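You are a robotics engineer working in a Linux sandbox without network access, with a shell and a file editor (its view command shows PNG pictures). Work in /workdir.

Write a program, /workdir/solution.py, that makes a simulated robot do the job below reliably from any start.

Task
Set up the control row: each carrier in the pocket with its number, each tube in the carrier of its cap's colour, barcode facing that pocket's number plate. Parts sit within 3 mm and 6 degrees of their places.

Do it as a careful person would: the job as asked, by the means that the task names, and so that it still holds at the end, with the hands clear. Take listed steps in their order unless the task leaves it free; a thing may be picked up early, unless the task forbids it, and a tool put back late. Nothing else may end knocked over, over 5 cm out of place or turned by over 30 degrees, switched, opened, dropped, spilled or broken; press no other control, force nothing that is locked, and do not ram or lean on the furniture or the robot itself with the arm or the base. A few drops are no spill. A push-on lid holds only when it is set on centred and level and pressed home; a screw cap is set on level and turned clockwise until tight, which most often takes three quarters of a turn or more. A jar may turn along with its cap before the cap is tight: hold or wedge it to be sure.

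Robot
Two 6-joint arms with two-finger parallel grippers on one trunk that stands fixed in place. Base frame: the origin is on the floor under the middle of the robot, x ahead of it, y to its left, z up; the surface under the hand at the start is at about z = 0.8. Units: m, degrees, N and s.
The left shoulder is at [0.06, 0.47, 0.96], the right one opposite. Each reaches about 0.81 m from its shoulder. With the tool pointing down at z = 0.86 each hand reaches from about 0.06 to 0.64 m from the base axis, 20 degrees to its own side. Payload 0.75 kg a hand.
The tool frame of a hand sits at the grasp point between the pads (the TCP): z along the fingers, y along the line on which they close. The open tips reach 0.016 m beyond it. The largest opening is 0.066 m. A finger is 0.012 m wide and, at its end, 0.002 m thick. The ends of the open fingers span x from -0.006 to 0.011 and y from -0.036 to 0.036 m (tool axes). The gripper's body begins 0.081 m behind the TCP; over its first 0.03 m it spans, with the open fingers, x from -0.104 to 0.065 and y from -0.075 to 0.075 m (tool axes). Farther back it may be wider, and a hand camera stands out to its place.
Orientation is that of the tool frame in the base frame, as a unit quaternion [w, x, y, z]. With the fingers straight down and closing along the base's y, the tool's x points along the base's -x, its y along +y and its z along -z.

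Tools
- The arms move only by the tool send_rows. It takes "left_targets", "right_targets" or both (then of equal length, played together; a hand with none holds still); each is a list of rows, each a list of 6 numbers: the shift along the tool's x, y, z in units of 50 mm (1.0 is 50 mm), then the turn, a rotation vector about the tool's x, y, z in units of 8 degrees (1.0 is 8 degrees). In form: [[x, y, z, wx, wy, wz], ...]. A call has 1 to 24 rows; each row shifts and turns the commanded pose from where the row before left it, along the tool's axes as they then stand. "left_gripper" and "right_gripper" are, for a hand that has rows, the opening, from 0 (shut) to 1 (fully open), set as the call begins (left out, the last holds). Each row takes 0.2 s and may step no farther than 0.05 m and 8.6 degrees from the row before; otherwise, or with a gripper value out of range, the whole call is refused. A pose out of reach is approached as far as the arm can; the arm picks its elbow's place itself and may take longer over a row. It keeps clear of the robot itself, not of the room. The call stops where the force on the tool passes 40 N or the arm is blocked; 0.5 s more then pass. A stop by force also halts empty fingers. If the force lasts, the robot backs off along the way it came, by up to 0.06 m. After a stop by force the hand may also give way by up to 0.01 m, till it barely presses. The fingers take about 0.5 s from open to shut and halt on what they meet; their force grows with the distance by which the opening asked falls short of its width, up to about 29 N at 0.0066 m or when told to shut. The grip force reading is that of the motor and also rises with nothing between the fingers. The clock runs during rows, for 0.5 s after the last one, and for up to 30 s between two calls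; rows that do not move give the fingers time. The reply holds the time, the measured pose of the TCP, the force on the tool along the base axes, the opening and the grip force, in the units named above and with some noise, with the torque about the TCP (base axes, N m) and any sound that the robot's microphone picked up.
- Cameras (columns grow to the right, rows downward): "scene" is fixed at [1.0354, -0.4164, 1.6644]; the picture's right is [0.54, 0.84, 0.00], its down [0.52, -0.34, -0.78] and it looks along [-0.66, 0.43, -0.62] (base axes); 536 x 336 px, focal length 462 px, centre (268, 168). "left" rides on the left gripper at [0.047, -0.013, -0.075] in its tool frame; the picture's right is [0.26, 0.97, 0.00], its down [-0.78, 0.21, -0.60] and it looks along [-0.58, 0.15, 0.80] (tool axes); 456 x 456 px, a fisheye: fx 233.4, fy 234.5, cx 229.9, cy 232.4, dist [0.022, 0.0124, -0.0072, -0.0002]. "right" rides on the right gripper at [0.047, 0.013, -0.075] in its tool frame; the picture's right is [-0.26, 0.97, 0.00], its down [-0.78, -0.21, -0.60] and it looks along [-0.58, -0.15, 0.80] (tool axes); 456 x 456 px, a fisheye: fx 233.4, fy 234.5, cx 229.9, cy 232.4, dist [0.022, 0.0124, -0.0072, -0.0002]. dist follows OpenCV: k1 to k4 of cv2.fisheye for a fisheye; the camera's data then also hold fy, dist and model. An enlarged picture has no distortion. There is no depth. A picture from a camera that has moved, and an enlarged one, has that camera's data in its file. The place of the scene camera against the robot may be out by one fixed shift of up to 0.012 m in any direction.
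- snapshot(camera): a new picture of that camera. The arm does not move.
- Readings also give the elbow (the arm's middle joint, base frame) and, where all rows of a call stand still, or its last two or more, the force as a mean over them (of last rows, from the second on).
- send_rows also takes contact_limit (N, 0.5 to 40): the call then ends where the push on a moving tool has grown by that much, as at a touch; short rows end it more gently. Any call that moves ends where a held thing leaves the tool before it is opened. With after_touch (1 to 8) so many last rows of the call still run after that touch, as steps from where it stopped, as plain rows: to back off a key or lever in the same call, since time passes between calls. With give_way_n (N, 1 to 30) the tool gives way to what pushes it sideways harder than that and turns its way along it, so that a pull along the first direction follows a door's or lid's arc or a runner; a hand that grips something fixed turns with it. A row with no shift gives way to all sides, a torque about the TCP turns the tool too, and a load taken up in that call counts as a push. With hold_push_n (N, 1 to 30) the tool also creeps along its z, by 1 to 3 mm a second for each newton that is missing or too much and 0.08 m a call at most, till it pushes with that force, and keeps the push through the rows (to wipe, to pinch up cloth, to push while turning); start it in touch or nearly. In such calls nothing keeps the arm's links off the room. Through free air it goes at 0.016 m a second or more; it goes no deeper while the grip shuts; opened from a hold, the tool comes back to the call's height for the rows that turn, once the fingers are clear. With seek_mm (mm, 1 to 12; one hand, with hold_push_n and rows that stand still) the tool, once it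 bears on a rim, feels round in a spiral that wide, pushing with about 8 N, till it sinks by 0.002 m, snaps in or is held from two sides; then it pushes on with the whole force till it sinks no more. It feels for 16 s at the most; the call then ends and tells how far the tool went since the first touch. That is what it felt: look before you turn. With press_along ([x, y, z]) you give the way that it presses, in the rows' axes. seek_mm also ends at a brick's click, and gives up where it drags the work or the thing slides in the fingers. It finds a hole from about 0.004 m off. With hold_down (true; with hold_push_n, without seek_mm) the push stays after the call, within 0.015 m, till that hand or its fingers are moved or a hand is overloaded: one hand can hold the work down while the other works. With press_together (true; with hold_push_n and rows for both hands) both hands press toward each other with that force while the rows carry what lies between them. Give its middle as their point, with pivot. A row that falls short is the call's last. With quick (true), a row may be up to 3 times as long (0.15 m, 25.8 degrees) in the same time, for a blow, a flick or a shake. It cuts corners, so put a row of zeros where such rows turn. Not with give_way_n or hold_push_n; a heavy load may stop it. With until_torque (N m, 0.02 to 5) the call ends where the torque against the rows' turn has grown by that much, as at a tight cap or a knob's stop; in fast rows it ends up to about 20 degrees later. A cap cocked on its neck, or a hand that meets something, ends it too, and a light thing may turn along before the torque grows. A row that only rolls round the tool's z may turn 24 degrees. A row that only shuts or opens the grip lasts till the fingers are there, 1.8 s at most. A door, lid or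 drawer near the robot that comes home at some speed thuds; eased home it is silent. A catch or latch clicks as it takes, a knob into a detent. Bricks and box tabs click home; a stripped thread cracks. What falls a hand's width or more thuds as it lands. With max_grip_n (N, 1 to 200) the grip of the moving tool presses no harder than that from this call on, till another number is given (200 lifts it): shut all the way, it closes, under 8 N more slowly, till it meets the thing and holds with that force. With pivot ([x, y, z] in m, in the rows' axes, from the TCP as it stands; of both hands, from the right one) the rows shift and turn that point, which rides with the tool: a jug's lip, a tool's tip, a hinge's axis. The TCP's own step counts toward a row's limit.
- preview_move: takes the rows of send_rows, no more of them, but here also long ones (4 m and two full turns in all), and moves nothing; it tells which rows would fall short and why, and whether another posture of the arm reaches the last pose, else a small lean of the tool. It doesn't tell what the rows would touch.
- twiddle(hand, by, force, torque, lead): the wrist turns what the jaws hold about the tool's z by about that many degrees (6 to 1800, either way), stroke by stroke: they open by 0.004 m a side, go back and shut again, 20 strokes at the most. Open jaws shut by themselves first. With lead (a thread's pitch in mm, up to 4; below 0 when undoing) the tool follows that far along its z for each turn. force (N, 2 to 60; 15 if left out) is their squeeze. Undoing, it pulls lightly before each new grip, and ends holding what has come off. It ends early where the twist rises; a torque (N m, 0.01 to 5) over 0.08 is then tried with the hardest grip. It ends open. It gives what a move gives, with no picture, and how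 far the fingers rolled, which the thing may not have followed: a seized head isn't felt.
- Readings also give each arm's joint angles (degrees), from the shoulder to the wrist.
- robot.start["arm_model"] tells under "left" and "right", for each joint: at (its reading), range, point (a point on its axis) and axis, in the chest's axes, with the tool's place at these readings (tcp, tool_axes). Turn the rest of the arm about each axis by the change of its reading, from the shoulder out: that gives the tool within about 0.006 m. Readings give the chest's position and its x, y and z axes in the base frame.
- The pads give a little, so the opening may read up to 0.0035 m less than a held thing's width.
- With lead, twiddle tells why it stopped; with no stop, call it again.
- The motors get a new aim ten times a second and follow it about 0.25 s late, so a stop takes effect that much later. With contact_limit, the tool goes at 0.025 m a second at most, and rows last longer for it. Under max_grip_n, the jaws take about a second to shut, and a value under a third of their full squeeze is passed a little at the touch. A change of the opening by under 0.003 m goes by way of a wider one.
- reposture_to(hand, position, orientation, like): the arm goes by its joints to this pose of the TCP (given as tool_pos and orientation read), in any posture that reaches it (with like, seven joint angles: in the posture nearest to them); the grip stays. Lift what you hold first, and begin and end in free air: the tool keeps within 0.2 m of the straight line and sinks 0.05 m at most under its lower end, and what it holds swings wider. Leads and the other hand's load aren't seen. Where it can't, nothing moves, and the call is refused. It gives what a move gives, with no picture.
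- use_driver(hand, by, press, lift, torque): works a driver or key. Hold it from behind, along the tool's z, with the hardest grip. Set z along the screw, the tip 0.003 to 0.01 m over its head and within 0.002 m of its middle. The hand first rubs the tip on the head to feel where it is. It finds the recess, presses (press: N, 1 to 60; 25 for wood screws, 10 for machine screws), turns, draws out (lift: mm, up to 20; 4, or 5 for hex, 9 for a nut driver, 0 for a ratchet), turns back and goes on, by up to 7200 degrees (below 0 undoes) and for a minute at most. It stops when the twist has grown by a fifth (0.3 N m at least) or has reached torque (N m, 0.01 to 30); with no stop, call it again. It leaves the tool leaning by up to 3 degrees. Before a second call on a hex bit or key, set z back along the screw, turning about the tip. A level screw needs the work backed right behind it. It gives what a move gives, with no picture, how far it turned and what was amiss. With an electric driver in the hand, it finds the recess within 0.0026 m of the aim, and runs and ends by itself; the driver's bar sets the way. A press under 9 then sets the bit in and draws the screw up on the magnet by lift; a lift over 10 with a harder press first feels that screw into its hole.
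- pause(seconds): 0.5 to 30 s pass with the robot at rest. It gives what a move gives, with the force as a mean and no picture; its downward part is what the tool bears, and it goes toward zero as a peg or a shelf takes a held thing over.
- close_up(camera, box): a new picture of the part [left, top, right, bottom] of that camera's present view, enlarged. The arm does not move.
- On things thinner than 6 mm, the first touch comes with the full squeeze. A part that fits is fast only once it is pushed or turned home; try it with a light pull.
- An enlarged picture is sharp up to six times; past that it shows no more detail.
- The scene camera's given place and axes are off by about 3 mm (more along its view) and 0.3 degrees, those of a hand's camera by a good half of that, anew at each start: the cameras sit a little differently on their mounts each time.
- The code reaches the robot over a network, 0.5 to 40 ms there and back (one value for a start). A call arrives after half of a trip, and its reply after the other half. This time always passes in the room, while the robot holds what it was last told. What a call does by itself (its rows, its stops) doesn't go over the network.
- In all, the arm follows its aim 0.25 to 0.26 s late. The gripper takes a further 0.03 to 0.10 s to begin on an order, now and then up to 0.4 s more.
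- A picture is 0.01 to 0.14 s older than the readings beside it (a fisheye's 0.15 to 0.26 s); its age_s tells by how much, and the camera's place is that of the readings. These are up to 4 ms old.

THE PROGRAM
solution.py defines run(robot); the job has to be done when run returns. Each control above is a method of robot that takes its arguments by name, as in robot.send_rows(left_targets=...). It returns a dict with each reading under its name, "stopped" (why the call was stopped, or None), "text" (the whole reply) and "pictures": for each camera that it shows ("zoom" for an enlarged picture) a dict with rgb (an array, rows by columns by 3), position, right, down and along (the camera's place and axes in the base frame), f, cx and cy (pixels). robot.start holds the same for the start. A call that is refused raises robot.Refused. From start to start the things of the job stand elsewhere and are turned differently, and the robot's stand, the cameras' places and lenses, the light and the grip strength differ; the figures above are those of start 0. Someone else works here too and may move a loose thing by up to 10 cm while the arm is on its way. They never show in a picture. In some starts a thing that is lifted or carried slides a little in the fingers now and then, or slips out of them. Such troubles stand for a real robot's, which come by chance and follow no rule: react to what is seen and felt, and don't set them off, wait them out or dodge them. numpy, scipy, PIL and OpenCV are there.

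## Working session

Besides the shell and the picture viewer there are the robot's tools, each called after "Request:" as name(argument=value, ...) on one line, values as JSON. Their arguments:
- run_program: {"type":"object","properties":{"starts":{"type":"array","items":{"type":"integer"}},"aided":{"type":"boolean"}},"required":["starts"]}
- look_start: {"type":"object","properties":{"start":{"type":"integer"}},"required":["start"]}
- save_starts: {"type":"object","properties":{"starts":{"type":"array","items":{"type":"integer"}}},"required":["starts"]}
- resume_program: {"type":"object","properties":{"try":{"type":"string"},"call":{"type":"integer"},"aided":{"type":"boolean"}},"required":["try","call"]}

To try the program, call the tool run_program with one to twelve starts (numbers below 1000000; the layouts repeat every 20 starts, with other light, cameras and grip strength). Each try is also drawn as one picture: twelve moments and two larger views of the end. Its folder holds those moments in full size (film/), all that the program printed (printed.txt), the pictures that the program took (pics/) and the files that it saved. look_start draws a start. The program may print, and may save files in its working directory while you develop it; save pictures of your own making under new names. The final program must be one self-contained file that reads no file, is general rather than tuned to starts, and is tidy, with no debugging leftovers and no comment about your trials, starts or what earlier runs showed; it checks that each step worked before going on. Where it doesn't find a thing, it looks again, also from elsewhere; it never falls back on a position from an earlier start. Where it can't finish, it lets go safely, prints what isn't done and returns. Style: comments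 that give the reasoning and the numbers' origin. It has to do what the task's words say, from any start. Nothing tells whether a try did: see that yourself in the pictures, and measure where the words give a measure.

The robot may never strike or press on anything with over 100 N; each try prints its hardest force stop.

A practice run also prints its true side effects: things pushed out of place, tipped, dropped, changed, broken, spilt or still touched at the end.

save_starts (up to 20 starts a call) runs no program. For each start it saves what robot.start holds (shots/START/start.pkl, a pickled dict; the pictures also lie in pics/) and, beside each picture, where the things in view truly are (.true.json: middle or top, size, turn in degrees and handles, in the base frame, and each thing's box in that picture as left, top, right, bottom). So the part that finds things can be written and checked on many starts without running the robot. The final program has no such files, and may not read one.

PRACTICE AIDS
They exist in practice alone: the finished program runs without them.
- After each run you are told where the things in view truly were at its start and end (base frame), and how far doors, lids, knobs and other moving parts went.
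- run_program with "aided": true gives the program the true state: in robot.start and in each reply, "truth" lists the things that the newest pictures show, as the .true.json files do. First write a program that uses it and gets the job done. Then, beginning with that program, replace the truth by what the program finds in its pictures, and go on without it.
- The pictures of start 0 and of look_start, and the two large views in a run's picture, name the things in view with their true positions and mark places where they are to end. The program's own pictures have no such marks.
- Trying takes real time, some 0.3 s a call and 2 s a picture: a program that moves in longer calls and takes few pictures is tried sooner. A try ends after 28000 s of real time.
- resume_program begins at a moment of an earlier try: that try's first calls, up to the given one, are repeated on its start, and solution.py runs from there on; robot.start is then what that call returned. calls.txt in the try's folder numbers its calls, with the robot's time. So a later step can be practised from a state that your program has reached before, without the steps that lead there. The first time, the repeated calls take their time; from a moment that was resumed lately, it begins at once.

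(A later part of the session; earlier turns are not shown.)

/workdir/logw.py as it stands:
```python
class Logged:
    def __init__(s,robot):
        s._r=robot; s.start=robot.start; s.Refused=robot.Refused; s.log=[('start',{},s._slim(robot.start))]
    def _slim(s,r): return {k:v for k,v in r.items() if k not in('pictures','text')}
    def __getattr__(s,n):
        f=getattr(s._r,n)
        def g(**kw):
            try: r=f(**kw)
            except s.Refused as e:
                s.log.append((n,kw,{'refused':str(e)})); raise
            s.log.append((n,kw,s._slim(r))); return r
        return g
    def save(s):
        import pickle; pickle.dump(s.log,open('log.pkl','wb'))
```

```bash
cd /workdir; ls; wc -l src/*; cat build.py
```

```text
build.py
bundle.py
devtail.py
dv.py
dv2.py
lib0.py
logw.py
mont.py
n.sh
p1.py
p2.py
p3.py
p4.py
pics
runs
shots
solution.py
src
start0
survey.py
t_views.py
v
   94 src/a_head.py
  201 src/b_model.py
  205 src/c_view.py
  138 src/d_find.py
  219 src/e_arm.py
  137 src/f_station.py
   90 src/g_plan.py
  184 src/h_job.py
 1268 total
"""python3 build.py [final | probe.py]"""
import sys,glob,re
arg=sys.argv[1] if len(sys.argv)>1 else ''
t=''.join(open(f).read() for f in sorted(glob.glob('/workdir/src/[a-y]_*.py')))
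if arg=='final':
    t=''.join(l for l in t.splitlines(True) if not l.rstrip().endswith('#D')).rstrip()+'\n'
else:
    t+='\n'+open('/workdir/logw.py').read()+open('/workdir/devtail.py').read()
    if arg: t+='\n'+open(arg).read()
open('/workdir/solution.py','w').write(t); compile(t,'s','exec'); print(len(t.splitlines()),'lines')
```

```bash
cd /workdir; cat src/a_head.py src/b_model.py
```

```text
"""Set up the control row: carriers into their pockets, tubes into their carriers, barcodes to the plates.

The arms' readings are off by millimetres and degrees, and the pockets leave half a millimetre. So the
program fits models of the parts to the edges in its pictures, learns each arm's errors from these
fits, and looks again before and after everything that it does.

Lengths are in mm, angles in degrees and poses are 4x4 matrices. Unless a name says otherwise, they are
given in the row's frame: on the table under pocket 3, x from the number plates to the pockets, z up.
"""
import itertools

import cv2
import numpy as np
from scipy.linalg import block_diag
from scipy.spatial import ConvexHull
from scipy.spatial.transform import Rotation

UP = np.array([0.0, 0.0, 1.0])
TABLE = 800.0           # the table's height in the base frame, as the task gives it


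class Trouble(Exception):
    """A step did not work out; the hand is to be made safe and the step thought over."""


# ---------------------------------------------------------------- small geometry

def unit(v):
    return v / (np.linalg.norm(v, axis=-1, keepdims=True) + 1e-12)


def turn(vector):
    """Rotation matrix of a rotation vector in degrees."""
    return Rotation.from_rotvec(np.radians(vector)).as_matrix()


def turn_of(matrix):
    return np.degrees(Rotation.from_matrix(matrix).as_rotvec())


def pose(rotation=np.eye(3), position=(0, 0, 0)):
    result = np.eye(4)
    result[:3, :3], result[:3, 3] = rotation, position
    return result


def given_pose(axes, position_m):
    """A pose from the robot's rounded axes and its position in metres."""
    return pose(Rotation.from_matrix(np.array(axes, float).T).as_matrix(), 1000 * np.asarray(position_m, float))


def apply(frame, points):
    return np.asarray(points, float) @ frame[:3, :3].T + frame[:3, 3]


def motion(step, centre):
    """The rigid motion that turns by step[3:] about centre and then shifts by step[:3]."""
    rotation = turn(step[3:])
    return pose(rotation, centre - rotation @ centre + step[:3])


def lever(offset):
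    """Matrix that turns a small shift and turn at one point into those at a point offset from it."""
    result = np.eye(6)
    result[:3, 3:] = np.radians(np.cross(np.eye(3), offset)).T
    return result


def gap(start, end):
    """Shift and turn that lead from one pose to another."""
    return np.r_[end[:3, 3] - start[:3, 3], turn_of(end[:3, :3] @ start[:3, :3].T)]


def moved(frame, step):
    return motion(np.asarray(step, float), frame[:3, 3]) @ frame


def raised(frame, height):
    return moved(frame, [0, 0, height, 0, 0, 0])


def wrap(angle):
    return (angle + 180.0) % 360.0 - 180.0


def bearing(vector):
    return np.degrees(np.arctan2(vector[1], vector[0]))


def tool_axes(heading, tilt):
    """Fingers down, leaning by tilt towards heading; the jaws' line stays level."""
    return turn([0, 0, heading]) @ turn([0, 180 - tilt, 0])



# ---------------------------------------------------------------- the parts, measured in close-ups

COLOURS = ("red", "yellow", "green", "blue", "grey")      # numbers 1 to 5, on bands and plates alike

# Colour mixes in which a feature is brighter than what surrounds it, even under violet light.
MIXES = {"red": (1, -.6, -.4), "yellow": (.5, .5, -1), "green": (-.6, 1, -.4), "blue": (-1, .6, .4),
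         "grey": (-.3, -.5, -.2), "dark": (-.4, -.3, -.3), "white": (.15, .7, .15), "hole": (0, -.7, -.3),
         "any": (.3, .5, .2)}
MIX_NAMES = list(MIXES)
HUES = {"red": 8, "yellow": -80, "green": -147, "blue": 125}      # angles of (log red/green, log blue/green)

POCKETS = dict(zip(COLOURS, [(12, 116), (3, 58), (0, 0), (3, -58), (12, -116)]))
CUPS = (-66, -22, 22, 66)       # along the rack
PLATE_X = -44.0         # a number plate's middle, from its pocket's
POCKET_FLOOR = 4.3      # heights over the table
POCKET_RIM = 14.0
RACK_FLOOR = 5.0
# What stands fixed round the row, as from and to x, from and to y, and height: the conveyor, the frame's tall
# post and its side rail. The robot's own deck is given in the base frame.
FURNITURE = [(64, 600, -900, 0, 110), (85, 600, 0, 125, 110), (76, 106, 233, 266, 900), (205, 600, 170, 205, 160)]
DECK = (-300, 178, -620, 620, 832)
WORK_AREA = [(-250, 75), (-420, 300)]       # the table between its front edge and the conveyor


class Part:
    """A round part; its frame stands at the middle of its foot with z along its axis.

    rims:   circles that show as edges: radius, height, the normals of the two faces that meet there
            (0 outward, 90 up), whether it is an outline or a painted edge, the colour mix, and the way
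            (again 0 outward, 90 up) in which that mix falls.
    walls:  cylinder walls whose two outlines show: radius, from and to height, colour mix.
    solids: hollow cylinders that hide what is behind them: inner and outer radius, from and to height.
    """
    rims = walls = solids = ()
    GRIP_HEIGHT = 0.0

    def __init__(self, colour, frame):
        self.colour, self.frame = colour, frame
        self.count = self.support = 0       # how many of its edges the last picture should show, and the share found
        self.seat = None                    # the pocket, cup or carrier that it stands in

    @property
    def foot(self):
        return self.frame[:3, 3]

    @property
    def axis(self):
        return self.frame[:3, 2]

    @property
    def lean(self):
        return np.degrees(np.arccos(min(self.axis[2], 1.0)))

    @property
    def grip_point(self):
        return self.foot + self.GRIP_HEIGHT * self.axis

    def __str__(self):
        return f"{self.colour or 'unread'} {type(self).__name__.lower()}"

    def edges(self, eye):
        """Rows of point, tangent, falling direction and mix for the edges that face the eye."""
        eye = apply(np.linalg.inv(self.frame), eye)
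        rows = self.local_edges(eye)
        rotation = self.frame[:3, :3].T
        return np.c_[apply(self.frame, rows[:, :3]), rows[:, 3:6] @ rotation, rows[:, 6:9] @ rotation, rows[:, 9]]

    def local_edges(self, eye):
        rows = []
        for radius, height, first, second, outline, mix, falls in self.rims:
            angles = np.linspace(0, 2 * np.pi, int(radius * 1.2 + 16), endpoint=False)
            out = np.c_[np.cos(angles), np.sin(angles), 0 * angles]
            points = out * radius + UP * height
            sight = unit(eye - points)
            one, two, fall = (out * np.cos(a) + UP * np.sin(a) for a in np.radians([first, second, falls]))
            one, two = (one * sight).sum(1), (two * sight).sum(1)
            shows = one * two < 0 if outline else np.minimum(one, two) > 0.15
            rows.append(edge_rows(points, np.cross(UP, out), fall, mix)[shows])
        distance = np.hypot(*eye[:2])
        for radius, low, high, mix in self.walls:
            if distance > 0.25 * abs(eye[2] - high) + radius:
                for side in (-1, 1):
                    angle = np.arctan2(eye[1], eye[0]) + side * np.arccos(radius / distance)
                    out = np.array([np.cos(angle), np.sin(angle), 0])
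                    heights = np.linspace(low, high, int((high - low) / 2.5) + 2)
                    rows.append(edge_rows(out * radius + UP * heights[:, None], UP, out, mix))
        return np.vstack(rows)


def edge_rows(points, tangent, fall, mix):
    ones = np.ones((len(points), 1))
    return np.c_[points, ones * tangent, ones * fall, ones * MIX_NAMES.index(mix)]


class Pocket(Part):
    """A black ring with a chamfered bore, and its number plate."""
    FLOOR, RIM = POCKET_FLOOR, POCKET_RIM
    rims = [(25.9, POCKET_RIM, 0, 90, True, "dark", 0), (25.9, POCKET_FLOOR, 0, 90, False, "dark", 0),
            (19.55, POCKET_FLOOR, 180, 90, False, "dark", 180), (20.8, POCKET_RIM, 150, 90, True, "dark", 180),
            (19.55, 11.4, 150, 180, True, "dark", 180)]
    solids = [(19.5, 26, 0, 10), (21.5, 26, 10, 14.3)]

    def local_edges(self, eye):
        corners = np.array([[PLATE_X + 13.85 * x, 21.85 * y, 4.6] for x, y in ((1, 1), (-1, 1), (-1, -1), (1, -1), (1, 1))])
        shares = np.array([.07, .17, .27, .73, .83, .93])[:, None]      # the digit nearly touches the middle
        rows = [super().local_edges(eye)]
        for start, end in zip(corners, corners[1:]):
            along = unit(end - start)
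            rows.append(edge_rows(start + (end - start) * shares, along, np.cross(along, UP), self.colour))
        return np.vstack(rows)


class Cup(Part):
    """One of the rack's steel cups. Its edges are too faint to fit, but it hides things and is in the way."""
    FLOOR, RIM = RACK_FLOOR, 30.6
    solids = [(7.9, 12.4, 0, RIM)]

    def __init__(self, place):
        super().__init__("rack", pose(position=(*place[:2], 0)))


class Carrier(Part):
    """A white body with a wider foot, a coloured band and a bore. Its colour is None till the band is read."""
    GRIP_HEIGHT, WIDTH, HEIGHT = 35.0, 32.6, 46.0
    FLOOR, RIM = 18.0, 46.0
    solids = [(8.7, 16.3, 16, 46), (0, 19, 0, 16)]

    @property
    def rims(self):
        top = [(16.27, 45.4, 0, 90, True, "white", 0), (8.85, 45.7, 90, 90, False, "hole", 0)]
        band = [(16.27, 42.7, 0, 0, False, self.colour, 90), (16.27, 28.15, 0, 0, False, self.colour, -90)]
        return top + band if self.colour else top

    @property
    def walls(self):
        return [(16.27, 30, 41, self.colour)] if self.colour in COLOURS[:4] else []


class Tube(Part):
    """A glass tube with a coloured cap. Its frame's x points through the barcode, once that is read."""
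    GRIP_HEIGHT, WIDTH, HEIGHT = 73.0, 16.2, 80.0
    solids = [(0, 8.25, 65, 80), (0, 6.5, 0, 65)]

    @property
    def rims(self):
        return [(8.05, 78.7, 0, 90, True, self.colour, 45), (8.05, 65.1, 0, -90, True, self.colour, -45)]

    @property
    def walls(self):
        return [(8.05, 67, 77, self.colour)]


# ---------------------------------------------------------------- the hand, measured in pictures of it

FULL_OPENING = 66.0
GRIP = np.array([2.5, 0.0, 8.0])        # the middle of the pads, in the tool frame

# One finger's hull in the tool frame, as sections: z, from and to x, and from and to y beyond the half opening.
FINGER = [(15.5, -2.4, 7.5, 0, 2.4), (-32, -19.5, 17, 4.7, 23), (-45, -24, 32, 6, 26), (-58, -24, 31, 7, 27),
          (-80, -20, 20, 8, 27)]


def finger_corners(opening, side):
    return np.array([[x, side * (opening / 2 + y), z] for z, x0, x1, y0, y1 in FINGER for x in (x0, x1) for y in (y0, y1)])


def box_points(low, high, pitch=12.0):
    sides = [np.linspace(a, b, int((b - a) / pitch) + 2) for a, b in zip(low, high)]
    points = np.array(list(itertools.product(*sides)))
    return points[((points == low) | (points == high)).any(1)]


def hand_points(opening, camera):
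    """Points on the fingers, their rail, the camera and the bracket across from it, in the tool frame."""
    points = [box_points((-32, -76, -100), (32, 76, -81)), box_points(camera - 18, camera + 18),
              box_points((-106, -30, -125), (-32, 30, -92), 16.0)]
    for side in (-1, 1):
        sections = finger_corners(opening, side).reshape(-1, 4, 3)
        points += [np.linspace(a, b, 9 if k == 0 else 3).reshape(-1, 3) for k, (a, b) in enumerate(zip(sections, sections[1:]))]
    return np.vstack(points)


class Fingers(Part):
    """The outlines of the fingers' last 36 mm as the hand's camera sees them; the frame is the tool's."""

    def __init__(self, frame, opening):
        super().__init__(None, frame)
        self.opening = opening

    def local_edges(self, eye):
        rows = []
        for side in (-1, 1):
            tip, root = finger_corners(self.opening, side).reshape(-1, 4, 3)[:2]
            for corner, fall in ((0, [-1, 0, 0]), (3, [0, side, 0])):
                along = root[corner] - tip[corner]
                rows.append(edge_rows(tip[corner] + np.linspace(0.04, 0.75, 14)[:, None] * along, unit(along), fall, "dark"))
            rows.append(edge_rows(tip[0] + np.linspace(0.2, 0.8, 6)[:, None] * (tip[2] - tip[0]), [1, 0, 0], UP, "dark"))
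        return np.vstack(rows)
```

```bash
cd /workdir; cat src/c_view.py src/d_find.py
```

```text
# ---------------------------------------------------------------- pictures

class View:
    """A picture with its camera. For a hand's camera, tool is the TCP's pose, which moves with it."""

    def __init__(self, picture, tool=None, opening=0.0):
        self.rgb = np.asarray(picture["rgb"], np.float32)
        self.frame = given_pose([picture["right"], picture["down"], picture["along"]], picture["position"])
        self.focal = np.array([picture["f"], picture.get("fy", picture["f"])])
        self.centre = np.array([picture["cx"], picture["cy"]])
        self.dist = picture["dist"] if picture.get("model") == "fisheye" else None
        self.size = np.array(self.rgb.shape[1::-1])
        self.tool, self.opening = tool, opening

    @property
    def eye(self):
        return self.frame[:3, 3]

    @property
    def anchor(self):
        """The pose that the camera's errors are counted at."""
        return self.frame if self.tool is None else self.tool

    def shift(self, change):
        self.frame = change @ self.frame
        if self.tool is not None:
            self.tool = change @ self.tool

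    def project(self, points):
        local = (points - self.eye) @ self.frame[:3, :3]
        if self.dist is None:
            return self.centre + self.focal * local[..., :2] / np.maximum(local[..., 2:], 1.0)
        radius = np.hypot(local[..., :1], local[..., 1:2]) + 1e-9
        angle = np.arctan2(radius, local[..., 2:])
        bend = np.polyval([*self.dist[::-1], 1], np.minimum(angle, 1.5) ** 2)
        return self.centre + self.focal * local[..., :2] * angle * bend / radius

    def inside(self, pixels, margin=3):
        result = ((pixels >= margin) & (pixels <= self.size - 1 - margin)).all(-1)
        if self.dist is not None:           # the fisheye's corners are black beyond 64 degrees
            result &= np.linalg.norm((pixels - self.centre) / self.focal, axis=-1) < 1.13
        return result

    def enlarged(self, robot, camera, points):
        """A close-up of these points from the same place, or None if too few of them are in the picture."""
        pixels = self.project(points)
        pixels = pixels[self.inside(pixels)]
        if len(pixels) < len(points) / 2:
            return None
        middle = (pixels.min(0) + pixels.max(0)) / 2
        half = np.maximum(np.ptp(pixels, axis=0) / 2, self.size / 12)       # it is sharp up to six times
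        box = np.r_[np.maximum(middle - half, 0), np.minimum(middle + half, self.size)]
        view = View(robot.close_up(camera=camera, box=box.tolist())["pictures"]["zoom"], self.tool, self.opening)
        view.frame = self.frame
        return view

    def sample(self, pixels, image=None):
        flat = np.asarray(pixels, np.float32).reshape(-1, 2)
        padded = np.resize(flat, (len(flat) // 256 + 1, 256, 2))      # remap wants a picture's shape
        values = cv2.remap(self.rgb if image is None else image, padded, None, cv2.INTER_LINEAR,
                           borderMode=cv2.BORDER_REPLICATE)
        return values.reshape(-1, *values.shape[2:])[:len(flat)].reshape(pixels.shape[:-1] + values.shape[2:])

    def hidden(self, points, parts, owners=None, margin=1.0):
        """Which points lie behind a part or a finger. A part hides its own points with a negative margin."""
        result = np.zeros(len(points), bool)
        for index, part in enumerate(parts):
            start, end = (apply(np.linalg.inv(part.frame), p) for p in (points, self.eye))
            ray = end - start
            grow = margin if owners is None else np.where(owners == index, -0.6, margin)
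            rise = np.where(abs(ray[:, 2]) < 1e-6, 1e-6, ray[:, 2])
            nearest = -(start[:, :2] * ray[:, :2]).sum(1) / ((ray[:, :2] ** 2).sum(1) + 1e-9)
            for inner, outer, low, high in part.solids:
                a, b = np.sort(np.clip([(low - grow - start[:, 2]) / rise, (high + grow - start[:, 2]) / rise], 0, 1), 0)
                reach = np.linalg.norm(start[:, :2] + ray[:, :2] * np.array([a, b, np.clip(nearest, a, b)])[..., None], axis=2)
                result |= (b > a) & (reach[2] < outer + grow) & (reach[:2].max(0) > inner - grow)
        if self.tool is not None:
            start, end = (apply(np.linalg.inv(self.tool), p) for p in (points, self.eye))
            for side in (-1, 1):
                planes = ConvexHull(finger_corners(self.opening, side)).equations
                depth = start @ planes[:, :3].T + planes[:, 3] - 1.5        # the camera's mount is known to 1.5 mm
                rate = (end - start) @ planes[:, :3].T
                meets = -depth / np.where(abs(rate) < 1e-9, 1e-9, rate)
                enter = np.where(rate < 0, meets, 0).max(1, initial=0)
                result |= enter < np.where(rate >= 0, meets, 1).min(1, initial=1)
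        return result


class Outline:
    """The edges of some parts that a view should show."""

    def __init__(self, view, parts, others=()):
        rows = [part.edges(view.eye) for part in parts]
        owner = np.repeat(np.arange(len(parts)), [len(r) for r in rows])
        rows = np.vstack(rows)
        keep = view.inside(view.project(rows[:, :3]))
        keep[keep] = ~view.hidden(rows[keep, :3], [*parts, *others], owner[keep])
        rows, self.owner = rows[keep], owner[keep]
        self.view, self.points, self.mix = view, rows[:, :3], rows[:, 9].astype(int)
        self.pixels = view.project(self.points)
        along = view.project(self.points + 0.1 * rows[:, 3:6]) - self.pixels
        fall = view.project(self.points + 0.1 * rows[:, 6:9]) - self.pixels
        self.normal = unit(along[:, ::-1] * [1, -1])
        self.normal *= np.sign((self.normal * fall).sum(1, keepdims=True))
        self.weights = np.array(list(MIXES.values()), np.float32)[self.mix]
        self.signless = self.mix == MIX_NAMES.index("any")

    def contrast(self, pixels, span, image=None):
        """How much each edge's mix falls across these pixels (leading axes are free)."""
        drop = self.view.sample(pixels - span * self.normal, image) - self.view.sample(pixels + span * self.normal, image)
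        drop = (drop * self.weights).sum(-1)
        return np.where(self.signless, 0.6 * abs(drop), drop)

    def search(self, radius):
        """For each edge, how far along its normal the picture has it (pixels), and how strong it is there."""
        offsets = np.arange(-radius - 0.5, radius + 0.51, 0.5)
        drop = self.contrast(self.pixels + offsets[:, None, None] * self.normal, 0.9)
        peak = (drop[1:-1] >= drop[:-2]) & (drop[1:-1] > drop[2:])
        nearness = np.exp(-0.5 * (offsets[1:-1, None] / radius) ** 2)
        best = np.where(peak, drop[1:-1] * nearness, 0).argmax(0)
        each = np.arange(len(best))
        before, top, after = (drop[best + k, each] for k in range(3))
        fine = 0.25 * (before - after) / np.minimum(before - 2 * top + after, -1e-3)
        return offsets[best + 1] + np.clip(fine, -0.5, 0.5), np.where(peak[best, each], top, 0)


def rough_align(view, parts, doubt, others=()):
    """Move the camera within its doubt (a covariance) to where the parts' edges meet the most contrast."""
    outline = Outline(view, parts, others)
    if len(outline.points) < 20:
        return
    random = np.random.default_rng(0)
    centre, mean, cover = view.anchor[:3, 3], np.zeros(6), doubt
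    for span in (6.0, 4.5, 3.5, 2.5, 2.0):
        image = cv2.GaussianBlur(view.rgb, (0, 0), span / 2.5)
        steps = random.multivariate_normal(mean, cover, 400)
        points = (outline.points - centre - steps[:, None, :3]) @ turn(steps[:, 3:]) + centre
        score = np.tanh(outline.contrast(view.project(points), span / 1.5, image) / 50).sum(1)
        best = steps[np.argsort(2 * (steps @ np.linalg.inv(doubt) * steps).sum(1) - score)[:30]]
        mean, cover = best.mean(0), 1.5 * np.cov(best.T) + 0.08 ** 2 * doubt
    view.shift(motion(mean, centre))


def rough_place(view, part, slack, others=()):
    """The same search for one part, of which x, y, z and lean are that unsure, before a known camera."""
    arm = lever(view.anchor[:3, 3] - part.grip_point)
    before = view.frame
    rough_align(view, [part], arm @ np.diag([*slack, slack[3], 0.01]) ** 2 @ arm.T, others)
    change = before @ np.linalg.inv(view.frame)
    view.shift(change)
    part.frame = change @ part.frame


def refine(view, parts, doubt, free, held=None, others=(), radii=(5, 3, 2, 1.5), prior=None):
    """Fit the camera and the free parts to the picture's edges, by robust least squares.

    doubt:  the covariance of the view's anchor about prior (about where it stands if left out).
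    free:   for each part that may move, the deviations of its x, y, z and of its lean.
    held:   the part that rides with the camera.
    others: parts that only hide.
    Leaves in each part the share of its edges that were found; returns the anchor's new covariance.
    """
    movers = [part for part in parts if part in free]
    belief = block_diag(np.linalg.inv(doubt), *(np.diag(np.array(free[part])[[0, 1, 2, 3, 3, 3]] ** -2.0) for part in movers))
    total = np.zeros(len(belief))
    total[:6] = gap(view.anchor if prior is None else prior, view.anchor)
    normal_matrix = belief
    for part in parts:
        part.count = part.support = 0
    for radius in radii:
        outline = Outline(view, parts, others)
        if len(outline.points) < 8:
            break
        offset, strength = outline.search(radius)
        points, centre = outline.points, view.anchor[:3, 3]
        slope = np.stack([((view.project(points + 0.05 * e) - outline.pixels) * outline.normal).sum(1) / 0.05
                          for e in np.eye(3)], 1)
        rides = np.array([part is held for part in parts])[outline.owner, None]
        pivots = [part.grip_point for part in movers]
        blocks = [-np.c_[slope, np.radians(np.cross(points - centre, slope))] * ~rides]
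        for part, pivot in zip(movers, pivots):
            own = (outline.owner == parts.index(part))[:, None]
            blocks.append(np.c_[slope, np.radians(np.cross(points - pivot, slope))] * own)
        jacobian = np.hstack(blocks)
        trust = np.clip((strength - 5) / 25, 0, 1) / 0.6 ** 2         # a clear edge is good to 0.6 pixels
        step = np.zeros(len(belief))
        for scale in np.geomspace(radius, max(0.45, radius / 5), 5):
            weight = trust / (1 + ((offset - jacobian @ step) / scale) ** 2) ** 2
            normal_matrix = jacobian.T @ (jacobian * weight[:, None]) + belief
            step = np.linalg.solve(normal_matrix, jacobian.T @ (weight * offset) - belief @ total)
        total += step
        for k, (part, pivot) in enumerate(zip(movers, pivots), 1):
            part.frame = motion(step[6 * k:6 * k + 6], pivot) @ part.frame
        change = motion(step[:6], centre)
        view.shift(change)
        if held is not None:
            held.frame = change @ held.frame
        found = (abs(offset - jacobian @ step) < 0.6 * radius) & (strength > 8)
        for index, part in enumerate(parts):
            own = outline.owner == index
            part.count, part.support = own.sum(), found[own].sum() / max(own.sum(), 1)
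    return np.linalg.inv(normal_matrix)[:6, :6]


# ---------------------------------------------------------------- finding things

def plan_view(view, height, area, pitch):
    """The picture redrawn on a level plane as if from above, and that plane's points. Unseen ones are black."""
    xs, ys = np.meshgrid(np.arange(*area[0], pitch), np.arange(*area[1], pitch), indexing="ij")
    grid = np.dstack([xs, ys, np.full(xs.shape, height)])
    pixels = view.project(grid)
    return view.sample(pixels) * view.inside(pixels)[..., None], grid


def ring_mean(image, inner, outer, pitch, sector=None):
    """The mean over a ring round each point, or over one of the ring's eight sectors."""
    steps = np.arange(-int(outer / pitch), int(outer / pitch) + 1) * pitch
    x, y = np.meshgrid(steps, steps)
    kernel = (np.hypot(x, y) >= inner) & (np.hypot(x, y) <= outer)
    if sector is not None:
        kernel &= abs(wrap(bearing([x, y]) - 45 * sector)) <= 22.5
    return cv2.filter2D(image, -1, (kernel / kernel.sum()).astype(np.float32))


def tint(rgb, colour):
    """How much of that colour there is, whatever the brightness."""
    return (rgb @ np.float32(MIXES[colour])) / (rgb.max(-1) + 25)


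def colour_name(ratios):
    """The colour of some pixels, given as ratios to white; None if it is not plain."""
    red, green, blue = np.log(ratios).T
    hues = (red - green) + 1j * (blue - green)
    hue = hues[np.argsort(-abs(hues))[:len(hues) // 2]].mean()       # digits and blur only make it paler
    if abs(hue - 0.08j) < 0.28:         # the grey is a little blue
        return "grey"
    name = min(HUES, key=lambda colour: abs(wrap(np.angle(hue, deg=True) - HUES[colour])))
    return name if abs(hue) > 0.45 else None


def best_layout(marks, grid, yaws):
    """The level pose at which some marks, each a score map and a place in that pose, add up to the most."""
    pitch, best, layout = grid[1, 0, 0] - grid[0, 0, 0], -np.inf, None
    for yaw in yaws:
        shifts = [np.round(turn([0, 0, yaw])[:2, :2] @ place / pitch).astype(int) for _, place in marks]
        score = sum(np.roll(image, -shift, (0, 1)) for (image, _), shift in zip(marks, shifts))
        if score.max() > best:
            best, layout = score.max(), pose(turn([0, 0, yaw]), grid.reshape(-1, 3)[score.argmax()] * [1, 1, 0])
    return layout


def find_row(view, doubt, pockets):
    """Find the five black rings with their coloured plates.

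    The view comes in the frame of the table under the robot, and is left in the row's frame. Returns
    the change from the one to the other, or None if the row does not show.
    """
    pitch = 2.0
    rgb, grid = plan_view(view, 7.0, [(200, 800), (-400, 400)], pitch)
    light = np.log(rgb.mean(2) + 15)
    ring = np.clip(ring_mean(light, 0, 14, pitch) - ring_mean(light, 19, 26, pitch), 0, 0.7)
    marks = [(ring, POCKETS[colour]) for colour in COLOURS]
    marks += [(2.5 * np.clip(ring_mean(tint(rgb, colour), 0, 16, pitch), 0, 0.3), np.add(POCKETS[colour], [PLATE_X, 0]))
              for colour in COLOURS[:4]]
    change = np.linalg.inv(best_layout(marks, grid, range(-60, 61, 2)))      # the plates are on the robot's side
    view.shift(change)
    both, arm = np.kron(np.eye(2), change[:3, :3]), lever(view.anchor[:3, 3])
    doubt = both @ doubt @ both.T + arm @ np.diag([3, 3, 0, 0, 0, 1.5]) ** 2 @ arm.T      # the search's own steps
    before = view.frame
    rough_align(view, pockets, doubt)
    refine(view, pockets, doubt, {})
    note("row", np.array([p.support for p in pockets]))  #D
    if sum(pocket.support > 0.45 for pocket in pockets) < 3:
        return None
    return pose(turn(UP * gap(before, view.frame)[5])) @ change


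def wall_colours(view, part, radius, heights, others):
    """The picture's colours on the side of a part that faces the camera."""
    facing = bearing(apply(np.linalg.inv(part.frame), view.eye))
    angles, levels = np.meshgrid(np.radians(facing + np.linspace(-60, 60, 25)), heights)
    points = apply(part.frame, np.dstack([radius * np.cos(angles), radius * np.sin(angles), levels]).reshape(-1, 3))
    pixels = view.project(points)
    return view.sample(pixels)[view.inside(pixels) & ~view.hidden(points, [p for p in others if p is not part])]


def band_colour(view, carrier, others):
    """A carrier's colour, told against its own white; None where too little of the band shows."""
    sight = view.eye - carrier.foot - 35 * carrier.axis
    distance = np.linalg.norm(sight)
    slant = (np.linalg.norm(np.cross(sight, carrier.axis)) - 16.3) / distance
    band = wall_colours(view, carrier, 16.3, np.linspace(32, 39, 4), others)
    white = wall_colours(view, carrier, 16.3, np.linspace(18, 25, 4), others)
    if 15 * slant * view.focal[0] / distance < 4.5 or min(len(band), len(white)) < 50:      # the band's height in pixels
        return None
    return colour_name((band + 8) / (np.percentile(white, 70, axis=0) + 8))


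def fits(view, part, others, least):
    """Slide a newly found part to where its edges are, and tell whether that share of them is there."""
    refine(view, [part], np.eye(6) * 1e-8, {part: (4, 4, 0.01, 0.01)}, others=others, radii=(6, 3, 1.5))
    return part.count >= 24 and part.support >= least


def spot_carriers(view, known):
    """Carriers on the table, other than the known parts: from above each is a white ring round a dark hole."""
    pitch = 1.5
    rgb, grid = plan_view(view, 45.7, WORK_AREA, pitch)
    light = np.log(rgb[..., 1] + 15)
    sectors = np.sort([ring_mean(light, 10.5, 15, pitch, sector) for sector in range(8)], 0)
    score = sectors[2] - ring_mean(light, 0, 7, pitch)       # two sectors may be hidden
    tops = (score == cv2.dilate(score, np.ones((11, 11)))) & (score > 0.35)
    found = []
    for top in grid[tops][np.argsort(-score[tops])[:10]]:
        carrier = Carrier(None, pose(position=top * [1, 1, 0]))
        near = [part for part in [*known, *found] if np.hypot(*(part.foot - top)[:2]) < 22]
        if not near and fits(view, carrier, known, 0.76):       # clutter reaches 0.68
            carrier.colour = band_colour(view, carrier, known)
            found.append(carrier)
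    return found


def spot_tube(view, place, others):
    """The tube that stands in a cup of the rack at this place, if one shows."""
    tube = Tube(None, pose(position=(*place[:2], RACK_FLOOR)))
    cap = apply(tube.frame, list(itertools.product((-3, 0, 3), (-3, 0, 3), (76, 78))))
    tube.colour = colour_name(view.sample(view.project(cap)) + 8)
    return tube if tube.colour in HUES and fits(view, tube, others, 0.7) else None


def spot_rack(view, others):
    """The tubes in the rack, found as coloured caps in a line; none if fewer than three are plain."""
    pitch = 1.5
    rgb, grid = plan_view(view, RACK_FLOOR + 72.5, WORK_AREA, pitch)        # the caps' middles
    spots = [cv2.GaussianBlur(image, (0, 0), 4.5 / pitch) - np.maximum(ring_mean(image, 14, 20, pitch), 0)
             for image in (tint(rgb, colour) for colour in HUES)]
    caps = np.sqrt(np.clip(np.max(spots, 0), 0, 1))
    rack = best_layout([(caps, (0, y)) for y in CUPS], grid, range(-90, 90, 2))
    tubes = [tube for y in CUPS if (tube := spot_tube(view, apply(rack, [0, y, 0]), others))]
    return tubes if len({tube.colour for tube in tubes}) == len(tubes) >= 3 else []
```

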